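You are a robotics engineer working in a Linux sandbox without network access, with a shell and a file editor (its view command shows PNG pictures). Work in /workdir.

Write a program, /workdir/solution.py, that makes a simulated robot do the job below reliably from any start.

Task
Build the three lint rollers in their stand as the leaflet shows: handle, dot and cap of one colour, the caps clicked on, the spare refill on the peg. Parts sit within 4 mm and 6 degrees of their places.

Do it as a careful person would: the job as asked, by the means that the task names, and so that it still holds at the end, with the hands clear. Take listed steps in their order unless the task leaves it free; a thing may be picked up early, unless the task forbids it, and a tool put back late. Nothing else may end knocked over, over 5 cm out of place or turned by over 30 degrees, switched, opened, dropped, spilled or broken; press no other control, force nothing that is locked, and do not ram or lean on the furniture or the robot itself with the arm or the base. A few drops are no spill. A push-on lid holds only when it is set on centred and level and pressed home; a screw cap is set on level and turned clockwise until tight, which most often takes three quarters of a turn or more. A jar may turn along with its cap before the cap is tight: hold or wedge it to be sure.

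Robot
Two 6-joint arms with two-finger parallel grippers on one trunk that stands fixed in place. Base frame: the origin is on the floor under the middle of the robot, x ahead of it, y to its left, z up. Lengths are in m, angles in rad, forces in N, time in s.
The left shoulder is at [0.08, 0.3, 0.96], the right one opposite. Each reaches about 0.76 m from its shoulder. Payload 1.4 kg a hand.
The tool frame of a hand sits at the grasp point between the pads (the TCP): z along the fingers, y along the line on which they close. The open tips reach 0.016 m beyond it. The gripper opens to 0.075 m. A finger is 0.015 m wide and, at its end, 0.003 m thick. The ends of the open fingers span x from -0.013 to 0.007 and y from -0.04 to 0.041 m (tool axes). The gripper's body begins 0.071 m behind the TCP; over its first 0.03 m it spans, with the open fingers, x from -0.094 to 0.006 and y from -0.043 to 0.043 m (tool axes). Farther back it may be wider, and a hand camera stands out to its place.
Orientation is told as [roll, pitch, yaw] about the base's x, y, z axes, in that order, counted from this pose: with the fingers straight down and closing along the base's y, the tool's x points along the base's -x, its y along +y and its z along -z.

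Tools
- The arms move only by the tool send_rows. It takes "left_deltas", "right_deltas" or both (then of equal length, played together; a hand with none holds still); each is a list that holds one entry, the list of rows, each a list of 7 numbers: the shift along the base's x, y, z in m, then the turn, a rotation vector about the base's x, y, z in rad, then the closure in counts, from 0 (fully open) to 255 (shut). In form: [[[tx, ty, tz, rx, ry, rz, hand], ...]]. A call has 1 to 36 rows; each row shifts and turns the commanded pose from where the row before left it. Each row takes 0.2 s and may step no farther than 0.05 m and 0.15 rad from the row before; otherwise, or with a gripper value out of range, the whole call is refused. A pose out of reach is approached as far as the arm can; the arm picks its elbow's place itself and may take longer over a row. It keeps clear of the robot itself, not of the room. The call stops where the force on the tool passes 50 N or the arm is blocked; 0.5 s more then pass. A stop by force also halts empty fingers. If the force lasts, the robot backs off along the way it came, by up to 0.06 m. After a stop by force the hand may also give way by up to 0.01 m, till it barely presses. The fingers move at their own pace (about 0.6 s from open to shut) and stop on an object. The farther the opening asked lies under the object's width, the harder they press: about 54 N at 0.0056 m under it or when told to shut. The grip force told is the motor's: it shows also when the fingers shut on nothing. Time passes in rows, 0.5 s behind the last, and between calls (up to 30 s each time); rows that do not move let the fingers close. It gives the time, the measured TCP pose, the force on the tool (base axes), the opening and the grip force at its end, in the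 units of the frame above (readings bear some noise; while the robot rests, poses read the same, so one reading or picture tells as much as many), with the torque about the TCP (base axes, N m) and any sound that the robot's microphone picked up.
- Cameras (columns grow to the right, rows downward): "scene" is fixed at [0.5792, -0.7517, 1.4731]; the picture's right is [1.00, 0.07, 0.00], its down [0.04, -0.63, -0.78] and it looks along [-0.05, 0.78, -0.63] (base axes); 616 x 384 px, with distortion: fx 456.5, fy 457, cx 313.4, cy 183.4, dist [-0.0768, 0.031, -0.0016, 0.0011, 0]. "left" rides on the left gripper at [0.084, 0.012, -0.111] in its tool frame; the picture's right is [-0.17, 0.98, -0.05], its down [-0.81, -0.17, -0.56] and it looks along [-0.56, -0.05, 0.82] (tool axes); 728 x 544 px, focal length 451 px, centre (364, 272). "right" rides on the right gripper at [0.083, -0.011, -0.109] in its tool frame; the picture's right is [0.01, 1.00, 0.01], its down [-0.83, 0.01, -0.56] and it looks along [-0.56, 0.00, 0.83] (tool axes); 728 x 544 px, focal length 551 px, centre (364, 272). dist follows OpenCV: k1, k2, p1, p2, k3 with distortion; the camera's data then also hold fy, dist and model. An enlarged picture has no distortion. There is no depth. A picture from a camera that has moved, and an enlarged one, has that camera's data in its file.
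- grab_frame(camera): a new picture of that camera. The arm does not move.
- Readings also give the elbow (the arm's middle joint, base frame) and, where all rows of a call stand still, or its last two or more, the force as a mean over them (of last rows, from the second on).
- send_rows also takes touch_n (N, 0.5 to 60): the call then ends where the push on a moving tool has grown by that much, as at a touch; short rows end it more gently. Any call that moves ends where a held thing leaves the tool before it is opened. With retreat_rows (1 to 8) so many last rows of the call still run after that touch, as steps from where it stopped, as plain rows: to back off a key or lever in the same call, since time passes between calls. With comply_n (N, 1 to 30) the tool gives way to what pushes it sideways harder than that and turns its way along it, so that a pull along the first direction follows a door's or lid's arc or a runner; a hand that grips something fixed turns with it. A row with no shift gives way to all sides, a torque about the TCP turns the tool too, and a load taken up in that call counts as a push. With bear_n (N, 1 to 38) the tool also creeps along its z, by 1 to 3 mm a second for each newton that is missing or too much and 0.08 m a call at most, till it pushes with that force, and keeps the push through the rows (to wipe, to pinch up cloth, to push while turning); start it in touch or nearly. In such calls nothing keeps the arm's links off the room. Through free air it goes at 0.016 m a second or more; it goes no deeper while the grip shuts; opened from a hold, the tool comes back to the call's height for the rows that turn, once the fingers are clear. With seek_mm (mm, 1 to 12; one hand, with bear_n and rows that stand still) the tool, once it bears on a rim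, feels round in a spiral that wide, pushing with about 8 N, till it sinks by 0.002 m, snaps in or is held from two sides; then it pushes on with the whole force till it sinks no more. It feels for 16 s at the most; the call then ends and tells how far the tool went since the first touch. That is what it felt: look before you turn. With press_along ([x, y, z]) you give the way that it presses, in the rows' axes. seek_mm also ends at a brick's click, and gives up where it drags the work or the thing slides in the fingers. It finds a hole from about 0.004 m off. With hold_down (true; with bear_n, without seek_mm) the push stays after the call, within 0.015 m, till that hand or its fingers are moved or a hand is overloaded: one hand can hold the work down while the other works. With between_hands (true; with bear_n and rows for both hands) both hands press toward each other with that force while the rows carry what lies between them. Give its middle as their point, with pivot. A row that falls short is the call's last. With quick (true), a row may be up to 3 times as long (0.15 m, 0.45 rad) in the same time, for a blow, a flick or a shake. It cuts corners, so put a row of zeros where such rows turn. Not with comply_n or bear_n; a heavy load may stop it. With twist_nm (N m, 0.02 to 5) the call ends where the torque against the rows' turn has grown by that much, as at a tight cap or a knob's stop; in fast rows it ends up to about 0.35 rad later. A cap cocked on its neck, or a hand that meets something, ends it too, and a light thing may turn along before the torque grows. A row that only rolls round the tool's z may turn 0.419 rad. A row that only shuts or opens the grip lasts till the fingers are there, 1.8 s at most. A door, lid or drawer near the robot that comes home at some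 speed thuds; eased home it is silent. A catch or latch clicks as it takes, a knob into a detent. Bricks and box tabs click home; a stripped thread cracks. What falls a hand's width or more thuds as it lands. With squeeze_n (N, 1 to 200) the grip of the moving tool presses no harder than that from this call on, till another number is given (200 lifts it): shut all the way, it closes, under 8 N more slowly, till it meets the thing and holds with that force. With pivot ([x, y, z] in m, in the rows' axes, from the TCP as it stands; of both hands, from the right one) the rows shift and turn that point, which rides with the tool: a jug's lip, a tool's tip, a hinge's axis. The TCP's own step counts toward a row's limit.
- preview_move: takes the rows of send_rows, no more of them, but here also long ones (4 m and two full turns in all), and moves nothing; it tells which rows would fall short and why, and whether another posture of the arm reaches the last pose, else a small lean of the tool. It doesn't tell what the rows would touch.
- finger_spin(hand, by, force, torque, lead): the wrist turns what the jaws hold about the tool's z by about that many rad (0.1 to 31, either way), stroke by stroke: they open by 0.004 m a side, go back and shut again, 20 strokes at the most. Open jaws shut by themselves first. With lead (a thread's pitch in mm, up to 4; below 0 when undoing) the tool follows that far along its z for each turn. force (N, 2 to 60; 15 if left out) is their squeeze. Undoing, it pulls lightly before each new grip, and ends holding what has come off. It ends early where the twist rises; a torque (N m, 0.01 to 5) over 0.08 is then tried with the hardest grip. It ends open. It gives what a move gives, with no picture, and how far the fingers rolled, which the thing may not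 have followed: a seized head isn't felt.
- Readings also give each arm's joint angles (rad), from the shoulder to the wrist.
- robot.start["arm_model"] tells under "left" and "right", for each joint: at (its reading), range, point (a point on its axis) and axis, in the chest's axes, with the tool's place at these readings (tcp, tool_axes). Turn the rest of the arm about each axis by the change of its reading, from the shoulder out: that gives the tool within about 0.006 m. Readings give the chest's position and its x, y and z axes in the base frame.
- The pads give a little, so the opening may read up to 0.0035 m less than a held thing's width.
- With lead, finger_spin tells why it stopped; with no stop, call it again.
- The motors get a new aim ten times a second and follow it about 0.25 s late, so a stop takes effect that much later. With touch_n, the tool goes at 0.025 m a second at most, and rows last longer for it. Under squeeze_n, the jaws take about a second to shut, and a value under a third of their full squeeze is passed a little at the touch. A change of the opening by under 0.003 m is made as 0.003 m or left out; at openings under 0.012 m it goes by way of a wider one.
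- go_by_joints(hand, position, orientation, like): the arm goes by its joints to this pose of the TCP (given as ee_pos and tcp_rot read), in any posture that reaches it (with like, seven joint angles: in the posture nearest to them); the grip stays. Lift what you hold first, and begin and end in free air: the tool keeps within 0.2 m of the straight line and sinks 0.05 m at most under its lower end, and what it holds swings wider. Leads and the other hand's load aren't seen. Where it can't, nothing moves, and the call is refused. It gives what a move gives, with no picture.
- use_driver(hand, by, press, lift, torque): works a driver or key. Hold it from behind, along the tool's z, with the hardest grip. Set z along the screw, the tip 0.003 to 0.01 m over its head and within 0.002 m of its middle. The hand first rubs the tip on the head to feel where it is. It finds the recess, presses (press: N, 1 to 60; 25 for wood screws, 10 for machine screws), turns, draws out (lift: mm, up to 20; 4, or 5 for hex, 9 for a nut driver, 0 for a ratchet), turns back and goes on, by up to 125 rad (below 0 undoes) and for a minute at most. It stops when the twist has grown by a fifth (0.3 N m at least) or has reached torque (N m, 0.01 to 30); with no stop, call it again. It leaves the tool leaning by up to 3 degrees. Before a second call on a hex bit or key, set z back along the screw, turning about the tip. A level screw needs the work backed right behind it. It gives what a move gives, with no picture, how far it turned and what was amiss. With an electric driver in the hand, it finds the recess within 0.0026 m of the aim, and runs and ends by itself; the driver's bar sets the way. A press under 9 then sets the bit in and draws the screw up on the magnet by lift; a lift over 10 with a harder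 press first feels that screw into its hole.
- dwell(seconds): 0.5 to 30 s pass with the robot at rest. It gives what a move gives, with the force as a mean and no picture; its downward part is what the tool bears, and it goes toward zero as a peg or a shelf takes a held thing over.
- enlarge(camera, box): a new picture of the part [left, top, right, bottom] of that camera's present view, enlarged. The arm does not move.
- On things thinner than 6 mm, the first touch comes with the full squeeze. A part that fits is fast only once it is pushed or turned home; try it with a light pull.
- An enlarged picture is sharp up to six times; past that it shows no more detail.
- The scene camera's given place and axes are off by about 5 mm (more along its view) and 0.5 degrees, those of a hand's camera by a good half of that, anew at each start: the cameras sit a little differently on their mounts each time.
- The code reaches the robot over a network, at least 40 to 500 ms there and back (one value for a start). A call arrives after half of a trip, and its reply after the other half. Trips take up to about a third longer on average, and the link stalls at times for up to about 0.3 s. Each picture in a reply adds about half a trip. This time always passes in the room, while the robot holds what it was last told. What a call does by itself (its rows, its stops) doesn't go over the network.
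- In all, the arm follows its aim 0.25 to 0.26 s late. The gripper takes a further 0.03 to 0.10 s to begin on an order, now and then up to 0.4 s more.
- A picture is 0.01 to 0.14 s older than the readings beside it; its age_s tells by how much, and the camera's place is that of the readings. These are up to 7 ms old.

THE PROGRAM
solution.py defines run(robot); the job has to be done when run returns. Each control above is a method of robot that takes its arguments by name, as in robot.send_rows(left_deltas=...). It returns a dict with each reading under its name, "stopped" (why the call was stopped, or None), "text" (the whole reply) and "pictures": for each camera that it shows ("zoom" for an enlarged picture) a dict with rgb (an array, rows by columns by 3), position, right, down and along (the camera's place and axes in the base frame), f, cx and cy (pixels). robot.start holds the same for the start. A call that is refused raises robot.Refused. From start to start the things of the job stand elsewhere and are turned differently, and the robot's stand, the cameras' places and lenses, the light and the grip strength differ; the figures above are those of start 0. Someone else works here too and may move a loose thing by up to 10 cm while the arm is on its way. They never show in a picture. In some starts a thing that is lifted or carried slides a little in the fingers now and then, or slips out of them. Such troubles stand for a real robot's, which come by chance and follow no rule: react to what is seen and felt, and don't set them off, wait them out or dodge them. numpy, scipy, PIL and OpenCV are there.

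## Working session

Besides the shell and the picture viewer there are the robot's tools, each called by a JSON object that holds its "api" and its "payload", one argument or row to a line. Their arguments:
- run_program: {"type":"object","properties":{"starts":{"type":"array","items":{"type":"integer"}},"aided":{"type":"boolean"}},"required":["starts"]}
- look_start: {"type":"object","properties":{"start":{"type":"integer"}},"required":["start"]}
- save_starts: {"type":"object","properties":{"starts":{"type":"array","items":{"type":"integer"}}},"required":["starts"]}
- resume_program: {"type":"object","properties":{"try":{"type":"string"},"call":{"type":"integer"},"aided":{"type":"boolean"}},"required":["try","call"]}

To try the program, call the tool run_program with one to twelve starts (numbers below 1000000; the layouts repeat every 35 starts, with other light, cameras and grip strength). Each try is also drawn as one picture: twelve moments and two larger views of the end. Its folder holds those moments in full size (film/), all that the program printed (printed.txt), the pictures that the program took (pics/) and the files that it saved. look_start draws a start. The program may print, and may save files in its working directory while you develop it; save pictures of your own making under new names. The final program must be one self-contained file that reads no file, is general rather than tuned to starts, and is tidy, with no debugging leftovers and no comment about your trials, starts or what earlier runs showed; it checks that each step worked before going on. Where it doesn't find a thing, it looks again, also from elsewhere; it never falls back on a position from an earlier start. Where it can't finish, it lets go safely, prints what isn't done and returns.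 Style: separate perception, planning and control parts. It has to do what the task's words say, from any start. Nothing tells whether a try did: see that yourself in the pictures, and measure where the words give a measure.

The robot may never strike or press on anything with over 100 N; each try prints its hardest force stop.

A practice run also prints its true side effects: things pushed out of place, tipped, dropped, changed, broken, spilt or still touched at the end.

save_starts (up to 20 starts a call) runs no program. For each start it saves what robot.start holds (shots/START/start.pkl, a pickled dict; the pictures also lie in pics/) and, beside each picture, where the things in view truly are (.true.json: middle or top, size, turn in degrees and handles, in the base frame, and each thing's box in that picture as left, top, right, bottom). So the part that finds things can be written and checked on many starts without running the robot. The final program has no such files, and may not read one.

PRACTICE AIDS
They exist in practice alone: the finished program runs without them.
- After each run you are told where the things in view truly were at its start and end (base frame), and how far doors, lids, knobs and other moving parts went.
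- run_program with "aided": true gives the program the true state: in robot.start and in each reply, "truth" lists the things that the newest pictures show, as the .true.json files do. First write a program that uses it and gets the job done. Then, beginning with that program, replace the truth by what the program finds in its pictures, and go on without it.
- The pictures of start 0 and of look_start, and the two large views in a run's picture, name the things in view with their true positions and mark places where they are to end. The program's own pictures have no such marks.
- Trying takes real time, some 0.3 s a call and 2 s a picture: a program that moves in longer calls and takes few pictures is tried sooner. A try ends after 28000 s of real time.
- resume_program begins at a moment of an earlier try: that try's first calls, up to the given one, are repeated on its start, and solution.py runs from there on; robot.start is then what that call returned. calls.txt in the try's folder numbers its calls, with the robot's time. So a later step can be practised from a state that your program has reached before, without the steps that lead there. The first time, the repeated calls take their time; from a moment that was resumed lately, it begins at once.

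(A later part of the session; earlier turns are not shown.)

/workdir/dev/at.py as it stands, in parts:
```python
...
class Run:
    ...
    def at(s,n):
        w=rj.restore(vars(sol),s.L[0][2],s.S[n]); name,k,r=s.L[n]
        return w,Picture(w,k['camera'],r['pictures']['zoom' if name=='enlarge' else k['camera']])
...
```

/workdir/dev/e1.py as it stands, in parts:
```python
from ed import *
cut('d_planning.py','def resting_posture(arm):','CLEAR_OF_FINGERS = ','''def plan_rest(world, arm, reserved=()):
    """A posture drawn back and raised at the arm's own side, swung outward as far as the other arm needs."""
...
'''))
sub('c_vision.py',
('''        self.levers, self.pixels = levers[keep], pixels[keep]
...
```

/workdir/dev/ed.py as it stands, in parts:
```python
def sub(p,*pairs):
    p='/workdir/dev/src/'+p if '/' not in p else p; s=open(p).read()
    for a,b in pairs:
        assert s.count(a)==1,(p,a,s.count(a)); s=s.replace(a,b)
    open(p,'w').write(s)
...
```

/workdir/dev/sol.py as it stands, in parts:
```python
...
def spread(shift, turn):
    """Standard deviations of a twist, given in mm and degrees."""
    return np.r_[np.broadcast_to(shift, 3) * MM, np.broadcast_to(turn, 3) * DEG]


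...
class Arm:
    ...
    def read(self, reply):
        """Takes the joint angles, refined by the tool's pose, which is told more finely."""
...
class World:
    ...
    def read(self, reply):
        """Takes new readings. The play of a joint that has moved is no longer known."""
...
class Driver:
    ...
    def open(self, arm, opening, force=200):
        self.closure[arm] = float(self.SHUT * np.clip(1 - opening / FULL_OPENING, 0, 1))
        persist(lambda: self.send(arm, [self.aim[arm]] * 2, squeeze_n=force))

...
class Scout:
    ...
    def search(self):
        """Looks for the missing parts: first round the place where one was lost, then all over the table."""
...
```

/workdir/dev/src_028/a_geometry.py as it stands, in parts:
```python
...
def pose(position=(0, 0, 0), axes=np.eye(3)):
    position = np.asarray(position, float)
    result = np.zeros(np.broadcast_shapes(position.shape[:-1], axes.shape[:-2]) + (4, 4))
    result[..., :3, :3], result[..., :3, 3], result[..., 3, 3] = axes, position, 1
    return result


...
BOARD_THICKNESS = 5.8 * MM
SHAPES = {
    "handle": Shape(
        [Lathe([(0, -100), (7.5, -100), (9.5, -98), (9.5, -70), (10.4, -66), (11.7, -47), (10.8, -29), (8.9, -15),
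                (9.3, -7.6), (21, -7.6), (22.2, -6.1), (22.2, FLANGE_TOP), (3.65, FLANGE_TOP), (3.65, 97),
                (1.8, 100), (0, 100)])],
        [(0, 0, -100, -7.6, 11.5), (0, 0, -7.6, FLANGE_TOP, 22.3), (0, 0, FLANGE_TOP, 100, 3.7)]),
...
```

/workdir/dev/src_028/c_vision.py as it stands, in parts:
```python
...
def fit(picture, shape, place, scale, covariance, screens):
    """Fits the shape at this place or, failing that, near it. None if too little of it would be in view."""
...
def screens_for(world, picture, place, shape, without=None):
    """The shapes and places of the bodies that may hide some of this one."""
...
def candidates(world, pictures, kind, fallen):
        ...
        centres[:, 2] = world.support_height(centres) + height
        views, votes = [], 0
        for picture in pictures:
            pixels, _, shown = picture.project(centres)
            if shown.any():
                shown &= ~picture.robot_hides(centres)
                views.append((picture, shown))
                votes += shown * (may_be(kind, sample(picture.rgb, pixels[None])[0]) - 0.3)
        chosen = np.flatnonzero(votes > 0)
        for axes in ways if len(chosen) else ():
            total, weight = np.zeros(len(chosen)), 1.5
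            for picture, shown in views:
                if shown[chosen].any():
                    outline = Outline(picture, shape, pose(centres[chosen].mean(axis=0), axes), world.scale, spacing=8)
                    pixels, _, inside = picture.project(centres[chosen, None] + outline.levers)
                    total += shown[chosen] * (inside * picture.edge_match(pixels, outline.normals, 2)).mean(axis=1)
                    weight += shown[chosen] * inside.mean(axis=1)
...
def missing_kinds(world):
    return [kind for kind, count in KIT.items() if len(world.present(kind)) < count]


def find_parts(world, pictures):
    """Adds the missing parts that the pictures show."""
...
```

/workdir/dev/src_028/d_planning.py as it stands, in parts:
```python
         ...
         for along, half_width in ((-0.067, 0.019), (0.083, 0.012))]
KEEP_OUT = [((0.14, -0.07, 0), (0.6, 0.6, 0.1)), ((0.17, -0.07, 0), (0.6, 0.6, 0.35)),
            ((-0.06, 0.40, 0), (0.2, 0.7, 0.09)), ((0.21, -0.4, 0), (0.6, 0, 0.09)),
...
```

```bash
cd /workdir/dev; export OMP_NUM_THREADS=1 OPENBLAS_NUM_THREADS=1; grep -n "^BOARD" src/*.py; python3 - <<'E'
from ed import *
import re
s=open('src/a_geometry.py').read(); m=re.search(r'^BOARD_THICKNESS.*\n',s,re.M)
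open('src/a_geometry.py','w').write(s[:m.end()]+"LEAFLET_CORNER = (0.17, -0.07)  # the leaflet stands behind this point of the board's frame and to its left\n"+s[m.end():])
sub('c_vision.py',('chosen = np.flatnonzero(votes > 0)','chosen = np.flatnonzero((votes > 0) & ((tile + cells)[:, :2] < LEAFLET_CORNER).any(axis=1))'))
sub('d_planning.py',('((0.17, -0.07, 0), (0.6, 0.6, 0.35))','((*LEAFLET_CORNER, 0), (0.6, 0.6, 0.35))'))
E
python3 build.py final; grep -n -B6 -A2 "^LEAFLET_CORNER" src/a_geometry.py; cat > t6.py <<'E'
from at import *
R=Run('../runs/028_start130'); ns=[n for n in R.S if 31<n<=65]; pics=[R.at(n)[1] for n in ns]; w,_=R.at(ns[-1]); w.searching=False
find_parts(w,pics); print(ns,len(w.bodies),missing_kinds(w))
P=pose([.313,-.379,.791]); sh=SHAPES['refill']
for n,p in zip(ns,pics):
    sc=screens_for(w,p,P,sh); f=fit(p,sh,P,w.scale,np.diag(np.r_[spread(4,3),.005,0]**2),sc)
    if f: print(n,p.camera,round(f.share,2),round(f.quality,2),f.colour)
E
python3 t6.py
```

```text
src/a_geometry.py:277:BOARD = MM * np.array([(-178, -360), (120, 360)])  # its corners, from where the stand is set out on it
src/a_geometry.py:278:BOARD_THICKNESS = 5.8 * MM
273-PLATE_TOP, SOCKET_TOP, PEG_TOP = 11.2, 40.0, 53.5
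274-PLATE = Plate((80.5, 269, PLATE_TOP), 2)
275-FLANGE_TOP = -3.8  # above the handle's middle
276-CAP_DEPTH = 7.0  # how far the rod goes into the cap
277-BOARD = MM * np.array([(-178, -360), (120, 360)])  # its corners, from where the stand is set out on it
278-BOARD_THICKNESS = 5.8 * MM
279:LEAFLET_CORNER = (0.17, -0.07)  # the leaflet stands behind this point of the board's frame and to its left
280-
281-SHAPES = {
[33, 35, 37, 40, 42, 44, 46, 48, 50, 53, 55, 57, 59, 61, 63, 64, 65] 13 ['refill']
46 right 0.8 0.99 [154. 139. 132.]
48 right 0.27 0.97 [143. 125. 114.]
```

```bash
cd /workdir; cp -r dev/src dev/src_029; cmp solution.py dev/sol.py && tail -4 solution.py; md5sum solution.py
```

```text
def run(robot):
    Job(robot).run()
a2d50faf93c85f38444a701c2628d86e  solution.py
```

{"api": "run_program", "payload": {
  "starts": [61,75,79,83,87,88,90,30,31,32,33,34]
}}

```text
start 61: the program ran to its end; ended at 1325 s after 484 calls; force stops 0; side effects: none; picture: runs/029_start61/film.png
truly, at the start (base frame, m): orange roller handle middle [0.494, 0.109, 0.768], turned -96.0 degrees; roller drum middle [0.331, -0.4, 0.792], turned 117.0 degrees; lint refill middle [0.416, -0.421, 0.792], turned 172.0 degrees; teal roller handle middle [0.486, 0.035, 0.768], turned -96.0 degrees; roller drum middle [0.461, -0.392, 0.792], turned 26.0 degrees; lint refill middle [0.594, -0.469, 0.792], turned 160.0 degrees; blue roller handle middle [0.503, 0.182, 0.768], turned -96.0 degrees; roller drum middle [0.508, -0.409, 0.792], turned 13.0 degrees; lint refill middle [0.605, -0.408, 0.792], turned -19.0 degrees; lint refill middle [0.48, -0.465, 0.792], turned 12.0 degrees; orange end cap middle [0.42, -0.052, 0.75], turned 61.0 degrees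; teal end cap middle [0.603, -0.166, 0.75], turned 118.0 degrees; blue end cap middle [0.443, -0.118, 0.75], turned -83.0 degrees; roller parts board middle [0.486, -0.149, 0.752], turned -96.0 degrees; roller stand middle [0.516, -0.152, 0.77], turned -96.0 degrees; label middle [0.551, 0.332, 0.812], turned -96.0 degrees
truly, at the end (base frame, m): orange roller handle middle [0.532, -0.05, 0.857], turned -84.0 degrees; lint refill middle [0.51, -0.255, 0.803], turned -76.0 degrees; teal roller handle middle [0.524, -0.118, 0.857], turned -94.0 degrees; lint refill middle [0.516, -0.187, 0.902], turned -156.0 degrees; blue roller handle middle [0.517, -0.187, 0.857], turned -112.0 degrees; lint refill middle [0.523, -0.118, 0.902], turned 42.0 degrees; lint refill middle [0.532, -0.051, 0.902], turned 82.0 degrees; orange end cap middle [0.532, -0.05, 0.961], turned 67.0 degrees; teal end cap middle [0.524, -0.118, 0.961], turned 133.0 degrees; blue end cap middle [0.517, -0.187, 0.961], turned -75.0 degrees; label middle [0.551, 0.332, 0.812], turned -96.0 degrees; roller stand middle [0.516, -0.152, 0.77], turned -96.0 degrees; roller parts board middle [0.486, -0.149, 0.752], turned -96.0 degrees; label feeder middle [0.606, 0.326, 0.774], turned -96.0 degrees
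All parts are in their places.

start 75: the program ran to its end; ended at 1222 s after 427 calls; force stops 0; side effects: none; picture: runs/029_start75/film.png
truly, at the start (base frame, m): orange roller handle middle [0.501, 0.067, 0.774], turned -96.0 degrees; roller drum middle [0.519, -0.423, 0.797], turned 147.0 degrees; lint refill middle [0.371, -0.379, 0.797], turned 51.0 degrees; teal roller handle middle [0.508, 0.136, 0.774], turned -96.0 degrees; roller drum middle [0.39, -0.272, 0.797], turned 31.0 degrees; lint refill middle [0.421, -0.403, 0.797], turned 84.0 degrees; blue roller handle middle [0.516, 0.204, 0.774], turned -96.0 degrees; roller drum middle [0.645, -0.362, 0.791], turned 94.0 degrees; lint refill middle [0.56, -0.356, 0.797], turned 96.0 degrees; lint refill middle [0.583, -0.44, 0.797], turned 150.0 degrees; orange end cap middle [0.466, -0.027, 0.758], turned -145.0 degrees; teal end cap middle [0.626, -0.172, 0.758], turned -41.0 degrees; blue end cap middle [0.443, -0.089, 0.758], turned -155.0 degrees; roller parts board middle [0.503, -0.105, 0.76], turned -96.0 degrees; folded blue t-shirt middle [0.484, -0.604, 0.774]; folded blue t-shirt middle [0.481, -0.596, 0.755]
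truly, at the end (base frame, m): orange roller handle middle [0.545, -0.012, 0.858], turned -74.0 degrees; lint refill middle [0.371, -0.379, 0.797], turned 51.0 degrees; teal roller handle middle [0.538, -0.077, 0.858], turned -92.0 degrees; lint refill middle [0.525, -0.204, 0.808], turned 174.0 degrees; blue roller handle middle [0.531, -0.14, 0.858], turned -89.0 degrees; roller drum middle [0.635, -0.041, 0.767], turned -63.0 degrees; lint refill middle [0.538, -0.075, 0.9], turned 134.0 degrees; lint refill middle [0.546, -0.012, 0.9], turned 180.0 degrees; orange end cap middle [0.545, -0.012, 0.955], turned -130.0 degrees; teal end cap middle [0.538, -0.077, 0.955], turned -4.0 degrees; blue end cap middle [0.443, -0.089, 0.758], turned -155.0 degrees; label middle [0.564, 0.376, 0.821], turned -96.0 degrees; label feeder middle [0.618, 0.37, 0.782], turned -96.0 degrees; roller stand middle [0.53, -0.108, 0.776], turned -96.0 degrees; roller parts board middle [0.503, -0.105, 0.76], turned -96.0 degrees; folded blue t-shirt middle [0.484, -0.604, 0.774]
the left drum: the right arm stopped (stopped in row 17 (right hand): the held thing left the tool; the commanded pose is now the measured one)
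the right drum: no way was found to bring its part there
the right drum: no way was found to bring its part there
the right drum: no way was found to bring its part there
Not done: the right drum, the right refill, the right cap

start 79: the program ran to its end; ended at 1807 s after 593 calls; force stops 0; side effects: none; picture: runs/029_start79/film.png
truly, at the start (base frame, m): orange roller handle middle [0.516, 0.127, 0.775], turned -95.0 degrees; roller drum middle [0.445, -0.214, 0.798], turned 142.0 degrees; lint refill middle [0.383, -0.384, 0.798], turned 164.0 degrees; teal roller handle middle [0.53, 0.269, 0.775], turned -95.0 degrees; roller drum middle [0.621, -0.292, 0.798], turned 33.0 degrees; lint refill middle [0.439, -0.363, 0.798], turned 90.0 degrees; blue roller handle middle [0.523, 0.198, 0.775], turned -95.0 degrees; roller drum middle [0.728, -0.256, 0.764], turned -92.0 degrees; lint refill middle [0.536, -0.281, 0.798], turned -77.0 degrees; lint refill middle [0.563, -0.352, 0.798], turned -53.0 degrees; orange end cap middle [0.421, 0.03, 0.758], turned -76.0 degrees; teal end cap middle [0.626, -0.125, 0.758], turned 56.0 degrees; blue end cap middle [0.443, -0.019, 0.758], turned -87.0 degrees; folded blue t-shirt middle [0.457, -0.546, 0.774]; folded blue t-shirt middle [0.45, -0.542, 0.754]; roller parts board middle [0.519, -0.05, 0.76], turned -95.0 degrees
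truly, at the end (base frame, m): orange roller handle middle [0.562, 0.047, 0.861], turned -73.0 degrees; lint refill middle [0.551, -0.085, 0.904], turned 131.0 degrees; teal roller handle middle [0.555, -0.019, 0.861], turned -112.0 degrees; lint refill middle [0.543, -0.152, 0.809], turned -153.0 degrees; blue roller handle middle [0.55, -0.086, 0.861], turned -89.0 degrees; lint refill middle [0.562, 0.046, 0.904], turned -142.0 degrees; lint refill middle [0.556, -0.02, 0.904], turned -1.0 degrees; orange end cap middle [0.562, 0.046, 0.96], turned -37.0 degrees; teal end cap middle [0.555, -0.019, 0.96], turned 114.0 degrees; blue end cap middle [0.55, -0.086, 0.96], turned -93.0 degrees; label middle [0.576, 0.432, 0.82], turned -95.0 degrees; folded blue t-shirt middle [0.457, -0.546, 0.774]; folded blue t-shirt middle [0.45, -0.542, 0.754]; label feeder middle [0.631, 0.427, 0.782], turned -95.0 degrees
the left refill: no longer in place: refill
the left refill: no longer in place: cap
All parts are in their places.

start 83: the program ran to its end; ended at 1295 s after 477 calls; force stops 0; side effects: none; picture: runs/029_start83/film.png
truly, at the start (base frame, m): orange roller handle middle [0.512, 0.21, 0.772], turned -94.0 degrees; roller drum middle [0.5, -0.379, 0.795], turned 148.0 degrees; lint refill middle [0.366, -0.27, 0.795], turned 131.0 degrees; teal roller handle middle [0.507, 0.138, 0.772], turned -94.0 degrees; roller drum middle [0.426, -0.294, 0.795], turned 30.0 degrees; lint refill middle [0.407, -0.35, 0.795], turned 17.0 degrees; blue roller handle middle [0.517, 0.281, 0.772], turned -94.0 degrees; roller drum middle [0.55, -0.257, 0.795], turned -112.0 degrees; lint refill middle [0.668, -0.266, 0.792], turned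 -6.0 degrees; lint refill middle [0.63, -0.329, 0.795], turned -131.0 degrees; orange end cap middle [0.659, -0.17, 0.754], turned 164.0 degrees; teal end cap middle [0.446, 0.054, 0.755], turned -78.0 degrees; blue end cap middle [0.427, -0.011, 0.755], turned 25.0 degrees; folded blue t-shirt middle [0.521, -0.539, 0.77]; folded blue t-shirt middle [0.513, -0.535, 0.751]; roller parts board middle [0.515, -0.039, 0.757], turned -94.0 degrees
truly, at the end (base frame, m): orange roller handle middle [0.555, 0.059, 0.858], turned -154.0 degrees; lint refill middle [0.555, 0.058, 0.902], turned 171.0 degrees; teal roller handle middle [0.55, -0.008, 0.858], turned -123.0 degrees; lint refill middle [0.543, -0.142, 0.806], turned 144.0 degrees; blue roller handle middle [0.546, -0.075, 0.858], turned -131.0 degrees; lint refill middle [0.546, -0.076, 0.902], turned 18.0 degrees; lint refill middle [0.551, -0.007, 0.902], turned -90.0 degrees; orange end cap middle [0.555, 0.059, 0.958], turned 164.0 degrees; teal end cap middle [0.55, -0.008, 0.958], turned -86.0 degrees; blue end cap middle [0.546, -0.075, 0.958], turned 24.0 degrees; label middle [0.559, 0.444, 0.817], turned -94.0 degrees; folded blue t-shirt middle [0.521, -0.539, 0.77]; label feeder middle [0.613, 0.44, 0.779], turned -94.0 degrees; folded blue t-shirt middle [0.513, -0.535, 0.751]
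All parts are in their places.

start 87: the program ran to its end; ended at 2427 s after 728 calls; force stops 0; side effects: none; picture: runs/029_start87/film.png
truly, at the start (base frame, m): orange roller handle middle [0.523, 0.186, 0.773], turned -94.0 degrees; roller drum middle [0.385, -0.232, 0.797], turned -8.0 degrees; lint refill middle [0.39, -0.38, 0.797], turned 14.0 degrees; teal roller handle middle [0.527, 0.124, 0.77], turned -86.0 degrees; roller drum middle [0.716, -0.419, 0.759], turned -90.0 degrees; lint refill middle [0.489, -0.401, 0.797], turned -15.0 degrees; blue roller handle middle [0.529, 0.26, 0.773], turned -94.0 degrees; roller drum middle [0.428, -0.338, 0.797], turned 112.0 degrees; lint refill middle [0.575, -0.327, 0.797], turned 116.0 degrees; lint refill middle [0.733, -0.358, 0.767], turned 72.0 degrees; orange end cap middle [0.658, -0.184, 0.755], turned 133.0 degrees; teal end cap middle [0.433, -0.082, 0.755], turned 123.0 degrees; blue end cap middle [0.421, -0.006, 0.755], turned -30.0 degrees; folded blue t-shirt middle [0.504, -0.583, 0.771]; folded blue t-shirt middle [0.499, -0.577, 0.751]; roller parts board middle [0.525, -0.07, 0.757], turned -94.0 degrees
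truly, at the end (base frame, m): orange roller handle middle [0.566, 0.031, 0.862], turned -59.0 degrees; lint refill middle [0.556, -0.107, 0.907], turned 119.0 degrees; teal roller handle middle [0.561, -0.038, 0.862], turned -73.0 degrees; lint refill middle [0.562, -0.037, 0.907], turned 70.0 degrees; blue roller handle middle [0.556, -0.107, 0.862], turned -124.0 degrees; lint refill middle [0.568, 0.03, 0.907], turned 165.0 degrees; lint refill middle [0.785, -0.05, 0.764], turned -170.0 degrees; orange end cap middle [0.566, 0.031, 0.965], turned 167.0 degrees; teal end cap middle [0.561, -0.038, 0.965], turned -165.0 degrees; blue end cap middle [0.556, -0.107, 0.965], turned -38.0 degrees; label middle [0.572, 0.413, 0.817], turned -94.0 degrees; label feeder middle [0.626, 0.409, 0.779], turned -94.0 degrees; roller stand middle [0.554, -0.072, 0.775], turned -94.0 degrees; folded blue t-shirt middle [0.504, -0.583, 0.771]
the middle cap: no longer in place: cap
the spare refill: the right arm stopped (stopped in row 10 (right hand): the held thing left the tool; the commanded pose is now the measured one)
the spare refill: its part is nowhere to be seen
the spare refill: its part is nowhere to be seen
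the spare refill: its part is nowhere to be seen
Not done: the spare refill

start 88: the program ran to its end; ended at 1404 s after 464 calls; force stops 0; side effects: none; picture: runs/029_start88/film.png
truly, at the start (base frame, m): orange roller handle middle [0.424, 0.219, 0.765], turned -87.0 degrees; roller drum middle [0.347, -0.239, 0.788], turned 66.0 degrees; lint refill middle [0.419, -0.336, 0.788], turned -165.0 degrees; teal roller handle middle [0.428, 0.149, 0.765], turned -87.0 degrees; roller drum middle [0.642, -0.372, 0.782], turned 56.0 degrees; lint refill middle [0.367, -0.37, 0.788], turned -29.0 degrees; blue roller handle middle [0.421, 0.29, 0.765], turned -87.0 degrees; roller drum middle [0.496, -0.332, 0.788], turned -174.0 degrees; lint refill middle [0.632, -0.217, 0.785], turned -123.0 degrees; lint refill middle [0.446, -0.245, 0.788], turned -20.0 degrees; orange end cap middle [0.327, -0.148, 0.748], turned -162.0 degrees; teal end cap middle [0.36, 0.089, 0.748], turned -156.0 degrees; blue end cap middle [0.404, -0.021, 0.748], turned 15.0 degrees; roller parts board middle [0.456, -0.024, 0.75], turned -87.0 degrees; label middle [0.442, 0.461, 0.811], turned -87.0 degrees; roller stand middle [0.485, -0.023, 0.767], turned -87.0 degrees
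truly, at the end (base frame, m): orange roller handle middle [0.484, 0.076, 0.85], turned -146.0 degrees; lint refill middle [0.491, -0.055, 0.893], turned 180.0 degrees; teal roller handle middle [0.487, 0.01, 0.85], turned -85.0 degrees; lint refill middle [0.495, -0.121, 0.799], turned -21.0 degrees; blue roller handle middle [0.491, -0.055, 0.85], turned -130.0 degrees; lint refill middle [0.484, 0.077, 0.893], turned -104.0 degrees; lint refill middle [0.486, 0.01, 0.893], turned 4.0 degrees; orange end cap middle [0.484, 0.076, 0.949], turned -124.0 degrees; teal end cap middle [0.487, 0.01, 0.949], turned -164.0 degrees; blue end cap middle [0.491, -0.055, 0.949], turned 7.0 degrees; label feeder middle [0.497, 0.464, 0.773], turned -87.0 degrees; folded blue t-shirt middle [0.512, -0.519, 0.764]; folded blue t-shirt middle [0.506, -0.514, 0.745]
All parts are in their places.

start 90: the program ran to its end; ended at 1400 s after 498 calls; force stops 0; side effects: none; picture: runs/029_start90/film.png
truly, at the start (base frame, m): orange roller handle middle [0.519, 0.264, 0.773], turned -93.0 degrees; roller drum middle [0.402, -0.316, 0.797], turned 122.0 degrees; lint refill middle [0.43, -0.229, 0.797], turned 17.0 degrees; teal roller handle middle [0.515, 0.19, 0.773], turned -93.0 degrees; roller drum middle [0.542, -0.248, 0.797], turned 91.0 degrees; lint refill middle [0.6, -0.178, 0.797], turned -125.0 degrees; blue roller handle middle [0.522, 0.338, 0.773], turned -93.0 degrees; roller drum middle [0.638, -0.228, 0.797], turned -73.0 degrees; lint refill middle [0.569, -0.327, 0.797], turned -142.0 degrees; lint refill middle [0.681, -0.366, 0.794], turned -5.0 degrees; orange end cap middle [0.457, 0.01, 0.756], turned -64.0 degrees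; teal end cap middle [0.42, 0.097, 0.756], turned 171.0 degrees; blue end cap middle [0.428, -0.145, 0.756], turned 0.0 degrees; roller parts board middle [0.526, 0.006, 0.758], turned -93.0 degrees; folded blue t-shirt middle [0.52, -0.482, 0.771]; folded blue t-shirt middle [0.515, -0.476, 0.751]
truly, at the end (base frame, m): orange roller handle middle [0.566, 0.108, 0.863], turned -73.0 degrees; lint refill middle [0.568, 0.109, 0.908], turned 56.0 degrees; teal roller handle middle [0.563, 0.039, 0.863], turned -83.0 degrees; lint refill middle [0.563, 0.041, 0.908], turned -100.0 degrees; blue roller handle middle [0.56, -0.03, 0.863], turned -89.0 degrees; lint refill middle [0.557, -0.098, 0.809], turned -96.0 degrees; lint refill middle [0.558, -0.03, 0.908], turned 22.0 degrees; orange end cap middle [0.566, 0.108, 0.966], turned -63.0 degrees; teal end cap middle [0.563, 0.039, 0.966], turned 133.0 degrees; blue end cap middle [0.56, -0.03, 0.966], turned 6.0 degrees; label middle [0.561, 0.49, 0.817], turned -93.0 degrees; folded blue t-shirt middle [0.52, -0.482, 0.771]; folded blue t-shirt middle [0.515, -0.476, 0.751]; label feeder middle [0.616, 0.487, 0.779], turned -93.0 degrees
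All parts are in their places.

start 30: the program ran to its end; ended at 1487 s after 512 calls; force stops 0; side effects: none; picture: runs/029_start30/film.png
truly, at the start (base frame, m): orange roller handle middle [0.538, 0.15, 0.779], turned -96.0 degrees; roller drum middle [0.398, -0.263, 0.802], turned -8.0 degrees; lint refill middle [0.375, -0.35, 0.802], turned 122.0 degrees; teal roller handle middle [0.531, 0.077, 0.779], turned -96.0 degrees; roller drum middle [0.481, -0.323, 0.802], turned -80.0 degrees; lint refill middle [0.469, -0.384, 0.802], turned -156.0 degrees; blue roller handle middle [0.546, 0.222, 0.779], turned -96.0 degrees; roller drum middle [0.73, -0.317, 0.766], turned -100.0 degrees; lint refill middle [0.73, -0.417, 0.773], turned -84.0 degrees; lint refill middle [0.54, -0.335, 0.802], turned -99.0 degrees; orange end cap middle [0.452, -0.001, 0.762], turned 146.0 degrees; teal end cap middle [0.436, -0.218, 0.762], turned 139.0 degrees; blue end cap middle [0.453, -0.083, 0.762], turned -113.0 degrees; folded blue t-shirt middle [0.478, -0.589, 0.777]; folded blue t-shirt middle [0.473, -0.582, 0.758]; roller parts board middle [0.532, -0.103, 0.764], turned -96.0 degrees
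truly, at the end (base frame, m): orange roller handle middle [0.577, -0.005, 0.866], turned -59.0 degrees; lint refill middle [0.564, -0.14, 0.911], turned 78.0 degrees; teal roller handle middle [0.57, -0.073, 0.867], turned -93.0 degrees; lint refill middle [0.57, -0.073, 0.911], turned -170.0 degrees; blue roller handle middle [0.563, -0.14, 0.866], turned -136.0 degrees; lint refill middle [0.556, -0.206, 0.814], turned 174.0 degrees; lint refill middle [0.578, -0.005, 0.911], turned -62.0 degrees; orange end cap middle [0.577, -0.005, 0.968], turned 154.0 degrees; teal end cap middle [0.57, -0.073, 0.968], turned -153.0 degrees; blue end cap middle [0.563, -0.14, 0.968], turned -114.0 degrees; label middle [0.593, 0.379, 0.824], turned -96.0 degrees; roller stand middle [0.562, -0.105, 0.781], turned -96.0 degrees; folded blue t-shirt middle [0.478, -0.589, 0.777]; roller parts board middle [0.532, -0.103, 0.764], turned -96.0 degrees; label feeder middle [0.648, 0.373, 0.786], turned -96.0 degrees; folded blue t-shirt middle [0.473, -0.582, 0.758]
the right arm stopped (row 3 (row 3: the arm would meet the other arm; short by 0.007 m and 0.017 rad))
All parts are in their places.

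start 31: the program ran to its end; ended at 1471 s after 475 calls; force stops 0; side effects: none; picture: runs/029_start31/film.png
truly, at the start (base frame, m): orange roller handle middle [0.505, 0.189, 0.77], turned -96.0 degrees; roller drum middle [0.691, -0.391, 0.758], turned 71.0 degrees; lint refill middle [0.337, -0.313, 0.794], turned -7.0 degrees; teal roller handle middle [0.498, 0.115, 0.77], turned -96.0 degrees; roller drum middle [0.398, -0.25, 0.794], turned -121.0 degrees; lint refill middle [0.372, -0.39, 0.794], turned -52.0 degrees; blue roller handle middle [0.513, 0.263, 0.77], turned -96.0 degrees; roller drum middle [0.468, -0.28, 0.794], turned -66.0 degrees; lint refill middle [0.416, -0.337, 0.794], turned -177.0 degrees; lint refill middle [0.585, -0.295, 0.794], turned -171.0 degrees; orange end cap middle [0.425, 0.031, 0.752], turned 128.0 degrees; teal end cap middle [0.615, -0.206, 0.752], turned 131.0 degrees; blue end cap middle [0.425, -0.047, 0.752], turned -58.0 degrees; folded blue t-shirt middle [0.427, -0.565, 0.767]; folded blue t-shirt middle [0.422, -0.558, 0.747]; label middle [0.56, 0.411, 0.813], turned -96.0 degrees
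truly, at the end (base frame, m): orange roller handle middle [0.545, 0.03, 0.86], turned -101.0 degrees; lint refill middle [0.544, 0.03, 0.905], turned 28.0 degrees; teal roller handle middle [0.537, -0.04, 0.86], turned -86.0 degrees; lint refill middle [0.523, -0.178, 0.806], turned 98.0 degrees; blue roller handle middle [0.53, -0.109, 0.86], turned -142.0 degrees; lint refill middle [0.531, -0.108, 0.905], turned -79.0 degrees; lint refill middle [0.537, -0.039, 0.905], turned -134.0 degrees; orange end cap middle [0.545, 0.03, 0.964], turned 99.0 degrees; teal end cap middle [0.537, -0.04, 0.964], turned 131.0 degrees; blue end cap middle [0.53, -0.109, 0.964], turned -51.0 degrees; label middle [0.56, 0.411, 0.813], turned -96.0 degrees; folded blue t-shirt middle [0.427, -0.565, 0.767]; folded blue t-shirt middle [0.422, -0.558, 0.747]; label feeder middle [0.615, 0.405, 0.775], turned -96.0 degrees; roller stand middle [0.529, -0.073, 0.772], turned -96.0 degrees
All parts are in their places.

start 32: the program ran to its end; ended at 1241 s after 464 calls; force stops 0; side effects: none; picture: runs/029_start32/film.png
truly, at the start (base frame, m): orange roller handle middle [0.504, 0.206, 0.771], turned -91.0 degrees; roller drum middle [0.578, -0.329, 0.793], turned -13.0 degrees; lint refill middle [0.393, -0.362, 0.793], turned 16.0 degrees; teal roller handle middle [0.503, 0.136, 0.771], turned -91.0 degrees; roller drum middle [0.447, -0.201, 0.793], turned 148.0 degrees; lint refill middle [0.453, -0.317, 0.793], turned 72.0 degrees; blue roller handle middle [0.505, 0.275, 0.771], turned -91.0 degrees; roller drum middle [0.593, -0.271, 0.793], turned -17.0 degrees; lint refill middle [0.683, -0.267, 0.79], turned -8.0 degrees; lint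 refill middle [0.536, -0.275, 0.793], turned -126.0 degrees; orange end cap middle [0.395, -0.18, 0.754], turned 19.0 degrees; teal end cap middle [0.431, 0.091, 0.754], turned 106.0 degrees; blue end cap middle [0.421, 0.018, 0.754], turned -30.0 degrees; folded blue t-shirt middle [0.499, -0.542, 0.77]; folded blue t-shirt middle [0.494, -0.536, 0.751]; label middle [0.538, 0.448, 0.817], turned -91.0 degrees
truly, at the end (base frame, m): orange roller handle middle [0.554, 0.061, 0.855], turned -163.0 degrees; lint refill middle [0.551, -0.135, 0.805], turned 144.0 degrees; teal roller handle middle [0.552, -0.004, 0.855], turned -73.0 degrees; lint refill middle [0.551, -0.069, 0.897], turned 147.0 degrees; blue roller handle middle [0.551, -0.069, 0.855], turned -105.0 degrees; lint refill middle [0.555, 0.061, 0.897], turned 8.0 degrees; lint refill middle [0.554, -0.004, 0.897], turned -103.0 degrees; orange end cap middle [0.554, 0.061, 0.952], turned 42.0 degrees; teal end cap middle [0.552, -0.004, 0.952], turned 97.0 degrees; blue end cap middle [0.551, -0.069, 0.952], turned -39.0 degrees; label middle [0.538, 0.448, 0.817], turned -91.0 degrees; folded blue t-shirt middle [0.499, -0.542, 0.77]; label feeder middle [0.593, 0.448, 0.779], turned -91.0 degrees; folded blue t-shirt middle [0.494, -0.536, 0.751]
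All parts are in their places.

start 33: the program ran to its end; ended at 1455 s after 511 calls; force stops 0; side effects: none; picture: runs/029_start33/film.png
truly, at the start (base frame, m): orange roller handle middle [0.456, 0.245, 0.769], turned -89.0 degrees; roller drum middle [0.619, -0.244, 0.792], turned 52.0 degrees; lint refill middle [0.352, -0.299, 0.792], turned 124.0 degrees; teal roller handle middle [0.457, 0.175, 0.769], turned -89.0 degrees; roller drum middle [0.388, -0.215, 0.792], turned -86.0 degrees; lint refill middle [0.48, -0.311, 0.792], turned -75.0 degrees; blue roller handle middle [0.455, 0.315, 0.769], turned -89.0 degrees; roller drum middle [0.689, -0.137, 0.756], turned 96.0 degrees; lint refill middle [0.529, -0.236, 0.792], turned 2.0 degrees; lint refill middle [0.595, -0.304, 0.792], turned 178.0 degrees; orange end cap middle [0.435, -0.012, 0.753], turned -23.0 degrees; teal end cap middle [0.377, 0.111, 0.753], turned 160.0 degrees; folded blue t-shirt middle [0.482, -0.499, 0.769]; folded blue t-shirt middle [0.478, -0.492, 0.749]; dispatch carton front flap middle [0.306, -0.656, 0.7], turned to 6.0 degrees (shut -90.0, open 60.0); label middle [0.483, 0.488, 0.815], turned -89.0 degrees
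truly, at the end (base frame, m): orange roller handle middle [0.509, 0.102, 0.854], turned -75.0 degrees; lint refill middle [0.51, 0.038, 0.896], turned 162.0 degrees; teal roller handle middle [0.51, 0.037, 0.854], turned -79.0 degrees; lint refill middle [0.513, -0.094, 0.803], turned -67.0 degrees; blue roller handle middle [0.511, -0.029, 0.854], turned -101.0 degrees; lint refill middle [0.512, -0.029, 0.896], turned 14.0 degrees; lint refill middle [0.509, 0.102, 0.896], turned -158.0 degrees; orange end cap middle [0.509, 0.102, 0.951], turned 5.0 degrees; teal end cap middle [0.51, 0.037, 0.951], turned 115.0 degrees; blue end cap middle [0.511, -0.029, 0.951], turned 14.0 degrees; label middle [0.483, 0.488, 0.815], turned -89.0 degrees; folded blue t-shirt middle [0.482, -0.499, 0.769]; folded blue t-shirt middle [0.478, -0.492, 0.749]; label feeder middle [0.538, 0.489, 0.777], turned -89.0 degrees
truly, parts that move: dispatch carton front flap turns from -90 (shut) to 60 (open) degrees: 6 at the start, 6 to 6 on the way, 6 at the end
the left cap: the cap is not seen between the fingers
the left cap: no longer in place: cap
All parts are in their places.

start 34: the program ran to its end; ended at 1267 s after 450 calls; force stops 0; side effects: none; picture: runs/029_start34/film.png
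truly, at the start (base frame, m): orange roller handle middle [0.485, 0.228, 0.766], turned -82.0 degrees; roller drum middle [0.372, -0.362, 0.792], turned 149.0 degrees; lint refill middle [0.392, -0.25, 0.792], turned 10.0 degrees; teal roller handle middle [0.483, 0.142, 0.768], turned -91.0 degrees; roller drum middle [0.525, -0.246, 0.792], turned -27.0 degrees; lint refill middle [0.451, -0.388, 0.792], turned 5.0 degrees; blue roller handle middle [0.486, 0.292, 0.768], turned -91.0 degrees; roller drum middle [0.615, -0.222, 0.792], turned 117.0 degrees; lint refill middle [0.643, -0.334, 0.792], turned 110.0 degrees; lint refill middle [0.5, -0.313, 0.792], turned 77.0 degrees; orange end cap middle [0.394, 0.057, 0.751], turned 29.0 degrees; teal end cap middle [0.42, -0.144, 0.751], turned -138.0 degrees; blue end cap middle [0.425, 0.005, 0.751], turned 174.0 degrees; folded blue t-shirt middle [0.477, -0.539, 0.766]; folded blue t-shirt middle [0.471, -0.534, 0.746]; dispatch carton front flap middle [0.37, -0.767, 0.73], turned to 6.0 degrees (shut -90.0, open 60.0)
truly, at the end (base frame, m): orange roller handle middle [0.536, 0.061, 0.858], turned -68.0 degrees; lint refill middle [0.535, 0.061, 0.904], turned 46.0 degrees; teal roller handle middle [0.535, -0.008, 0.858], turned -74.0 degrees; lint refill middle [0.533, -0.148, 0.804], turned 118.0 degrees; blue roller handle middle [0.533, -0.078, 0.858], turned -108.0 degrees; lint refill middle [0.533, -0.008, 0.904], turned 115.0 degrees; lint refill middle [0.532, -0.078, 0.904], turned 135.0 degrees; orange end cap middle [0.536, 0.061, 0.963], turned 15.0 degrees; teal end cap middle [0.535, -0.008, 0.963], turned -123.0 degrees; blue end cap middle [0.533, -0.078, 0.963], turned 166.0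 degrees; label middle [0.522, 0.442, 0.812], turned -91.0 degrees; folded blue t-shirt middle [0.477, -0.539, 0.766]; label feeder middle [0.577, 0.441, 0.774], turned -91.0 degrees; folded blue t-shirt middle [0.471, -0.534, 0.746]
truly, parts that move: dispatch carton front flap turns from -90 (shut) to 60 (open) degrees: 6 at the start, 6 to 6 on the way, 6 at the end
All parts are in their places.
```

```bash
cd /workdir; ls runs/029_start75 runs/029_start75/film; grep -n "left the tool" -B4 -A3 runs/029_start75/calls.txt runs/029_start87/calls.txt | cut -c1-170; head -5 runs/029_start75/calls.txt; ls runs/029_start75/pics | head -4
```

```text
runs/029_start75:
calls.txt
film
film.png
pics
printed.txt
solution.py

runs/029_start75/film:
00_0s.png
01_41s.png
02_85s.png
03_112s.png
04_171s.png
05_287s.png
06_413s.png
07_571s.png
08_797s.png
09_937s.png
10_1097s.png
11_1222s.png
1 5.4 s send_rows
2 9.5 s send_rows
3 9.7 s grab_frame
4 13.8 s send_rows
5 13.9 s grab_frame
000_left.json
000_left.png
000_right.json
000_right.png
```

View /workdir/runs/029_start75/film.png

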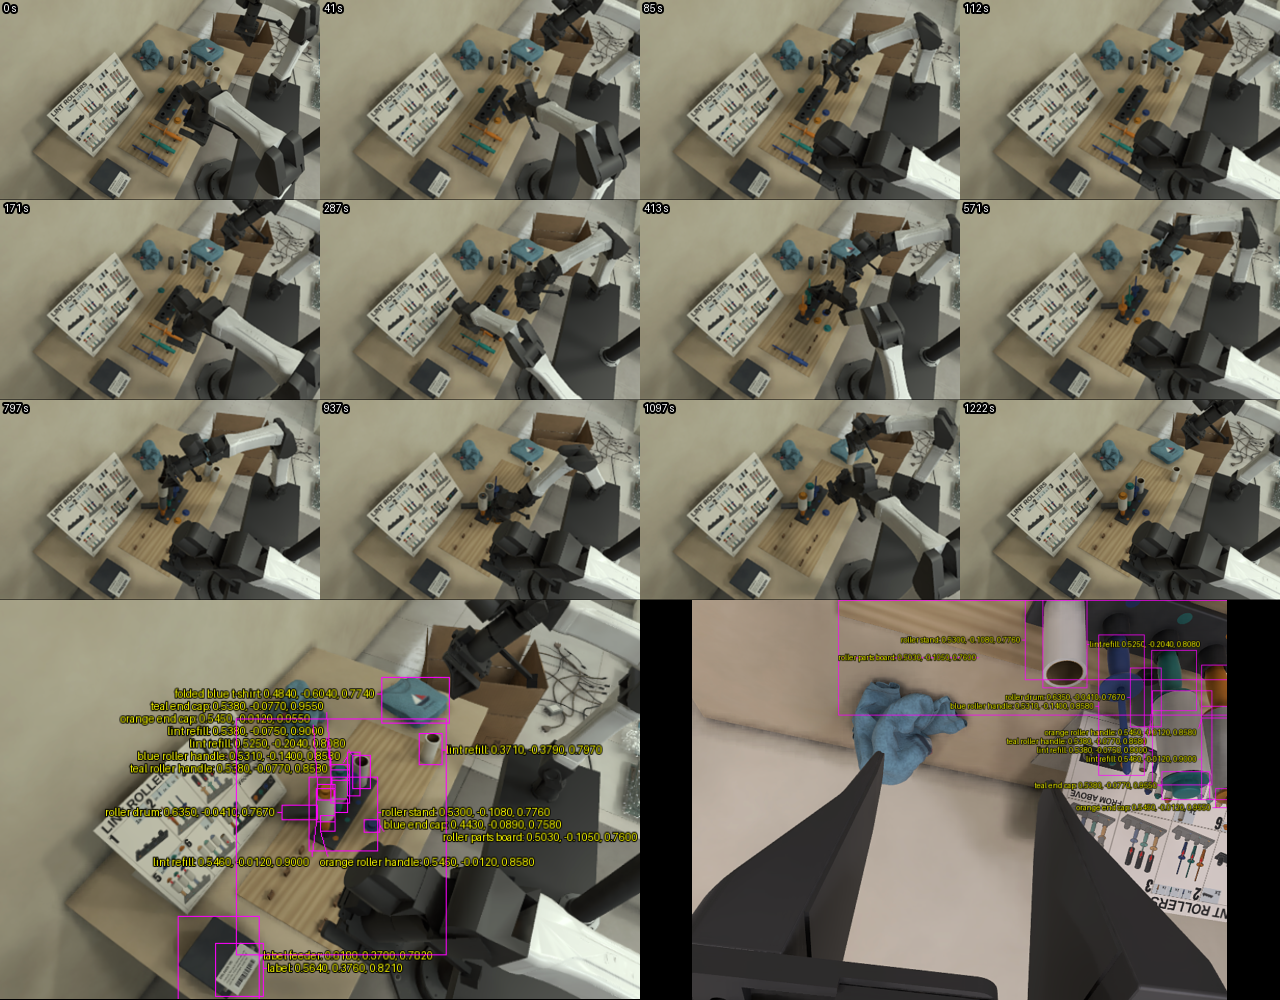

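View /workdir/runs/029_start87/film.png

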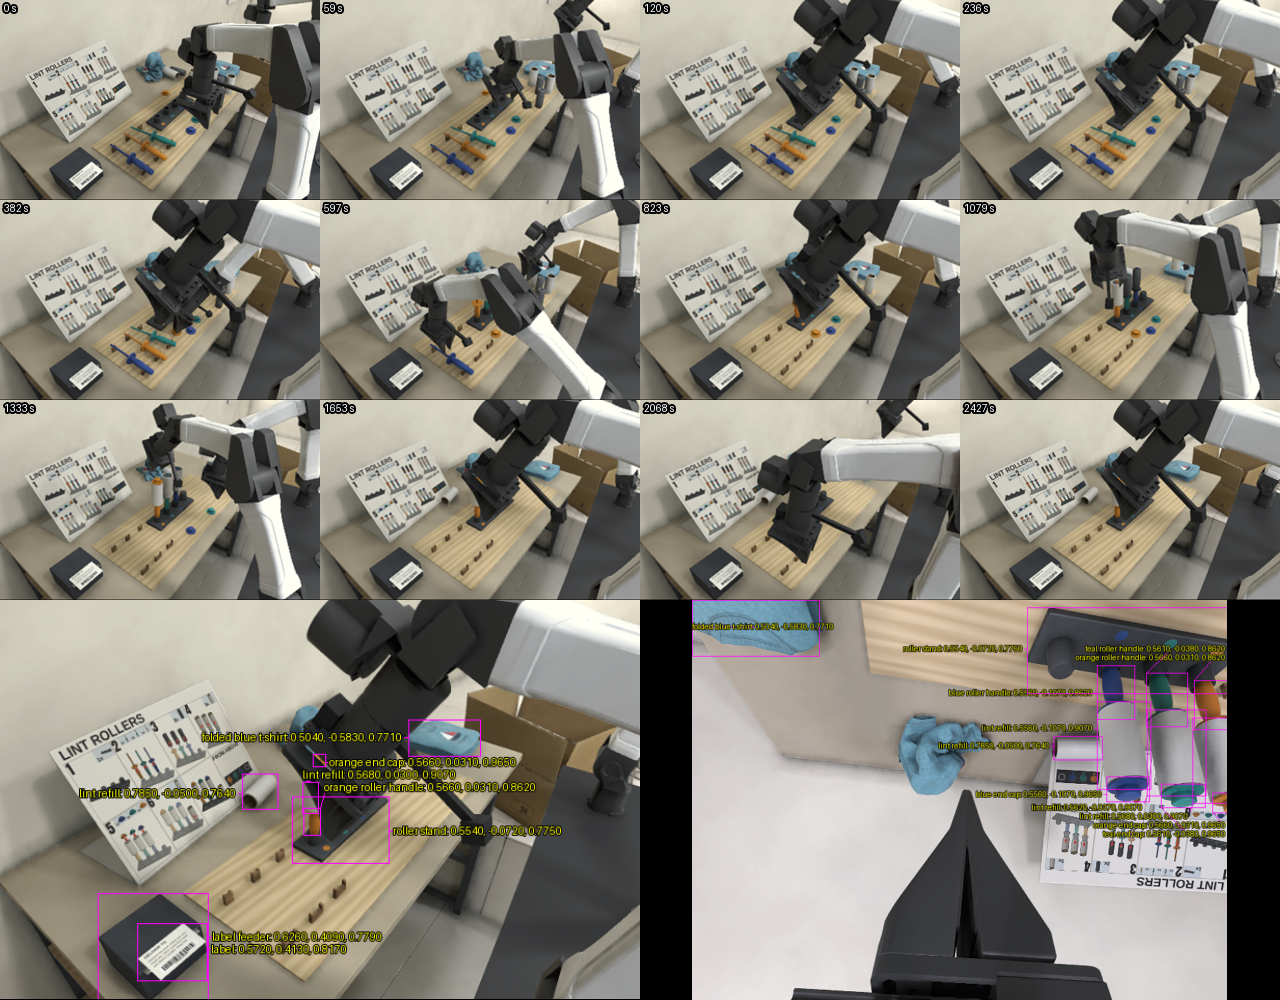

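```bash
cd /workdir; cat dev/h5.py; python3 - <<'E'
import glob,re,numpy as np
for d in sorted(glob.glob('runs/020_*')):
    L=open(d+'/out.txt').read().split('\n'); known=set(); out=[]
    for l in L:
        if 'DROP' in l.upper() and '!!' in l: out.append('\n   '+l.split('] ',1)[1][:70])
        if '] found' in l:
            B={m[0]:np.array(m[1].split(),float) for m in re.findall(r'(\w\d+)\[([^\]]*)\]',l)}
            new=[k for k in B if k not in known]
            if known: out.append(' '.join(f"{k}({(B[k]-B['s0'])[0]*100:.0f},{(B[k]-B['s0'])[1]*100:.0f},{(B[k]-B['s0'])[2]*1000:.0f})" for k in new) or '-')
            known|=set(B)
        if 'no way' in l: out.append('NOWAY')
        if 'nowhere' in l: out.append('UNSEEN')
    print(d[-7:],re.sub(r'(- )+','- ',' '.join(out))[:520])
E
```

```text
import sys; sys.path.insert(0,'/workdir/dev')
def run(robot):
    import hook,os,re
    k=int(re.search(r'start(\d+)',os.getcwd()).group(1)); rnd=np.random.default_rng(k)
    def prepare(job,r):
        picks={int(rnd.integers(3)):0,int(rnd.integers(3,9)):0,int(rnd.integers(9,12)):0}
        for i in picks: picks[i]=int(rnd.integers(2))
        send=Driver.send; r.log('DROPS',picks)
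        def dropping(s,arm,postures,**o):
            i=sum(x.done for x in job.seats)
            if i in picks and not o and s.holds_something(arm) and s.world.carried(arm) and length(postures[-1]-s.aim[arm])>.05:
                picks[i]-=1
                if picks[i]<0:
                    del picks[i]; n=int(rnd.uniform(.3,1)*(len(postures)-9))+1; send(s,arm,postures[:n])
                    s.closure[arm]=255*(1-(arm.opening+(.045 if arm.opening<.01 else .012))/.075); send(s,arm,[s.aim[arm]]*3); s.closure[arm]=255.; send(s,arm,[s.aim[arm]]*2)
                    r.log('!! DROPPED',i,'height',round(arm.tool()[2,3]-s.world.board[2,3],3)); s.halt(arm); raise Setback('it left the tool')
            send(s,arm,postures,**o)
        Driver.send=dropping
    hook.run(robot,globals(),prepare)
start70 
   !! DROPPED 1 height 0.23 - 
   !! DROPPED 5 height 0.169 d15(21,-18,15) NOWAY 
   !! DROPPED 9 height 0.15 r16(-0,-28,49) NOWAY NOWAY
start71 
   !! DROPPED 2 height 0.391 h14(17,-17,20) NOWAY 
   !! DROPPED 4 height 0.282 r15(-1,-39,20) NOWAY NOWAY
start74 
   !! DROPPED 0 height 0.296 h14(-6,7,22) r15(-18,23,18) 
   !! DROPPED 8 height 0.362 r16(-11,-19,23) r17(-6,-24,22) 
   !! DROPPED 10 height 0.254 c18(-5,4,12)
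start76 
   !! DROPPED 1 height 0.262 h14(16,7,29) NOWAY 
   !! DROPPED 7 height 0.035 c15(-9,11,8) NOWAY NOWAY
start77 
   !! DROPPED 0 height 0.136 - 
   !! DROPPED 7 height 0.334 r14(20,-1,17) - UNSEEN 
   !! DROPPED 10 height 0.028 NOWAY - UNSEEN NOWAY - UNSEEN NOWAY
start78 
   !! DROPPED 2 height 0.26 h14(15,-4,34) NOWAY 
   !! DROPPED 5 height 0.12 r15(6,-18,47) h16(13,-9,17) 
   !! DROPPED 9 height 0.392 h17(13,-1,25) NOWAY NOWAY
start81 
   !! DROPPED 0 height 0.072 h14(-6,17,23) 
   !! DROPPED 5 height 0.308 d15(-7,-8,17) 
   !! DROPPED 9 height 0.249 c16(-9,4,8)
start82 
   !! DROPPED 2 height 0.231 - 
   !! DROPPED 8 height 0.319 r15(-13,-5,23) 
   !! DROPPED 10 height 0.063 r16(-14,-5,22) r17(-12,-10,23)
start84 
   !! DROPPED 1 height 0.223 h14(14,-0,17) NOWAY 
   !! DROPPED 7 height 0.225 c15(-7,0,7) NOWAY NOWAY
start85 
   !! DROPPED 2 height 0.075 h14(-8,32,25) 
   !! DROPPED 3 height 0.33 d15(25,17,9) NOWAY NOWAY NOWAY
start89 
   !! DROPPED 2 height 0.191 h14(4,20,25) 
   !! DROPPED 6 height 0.139 r15(2,-21,50) 
   !! DROPPED 9 height 0.269 - -
```

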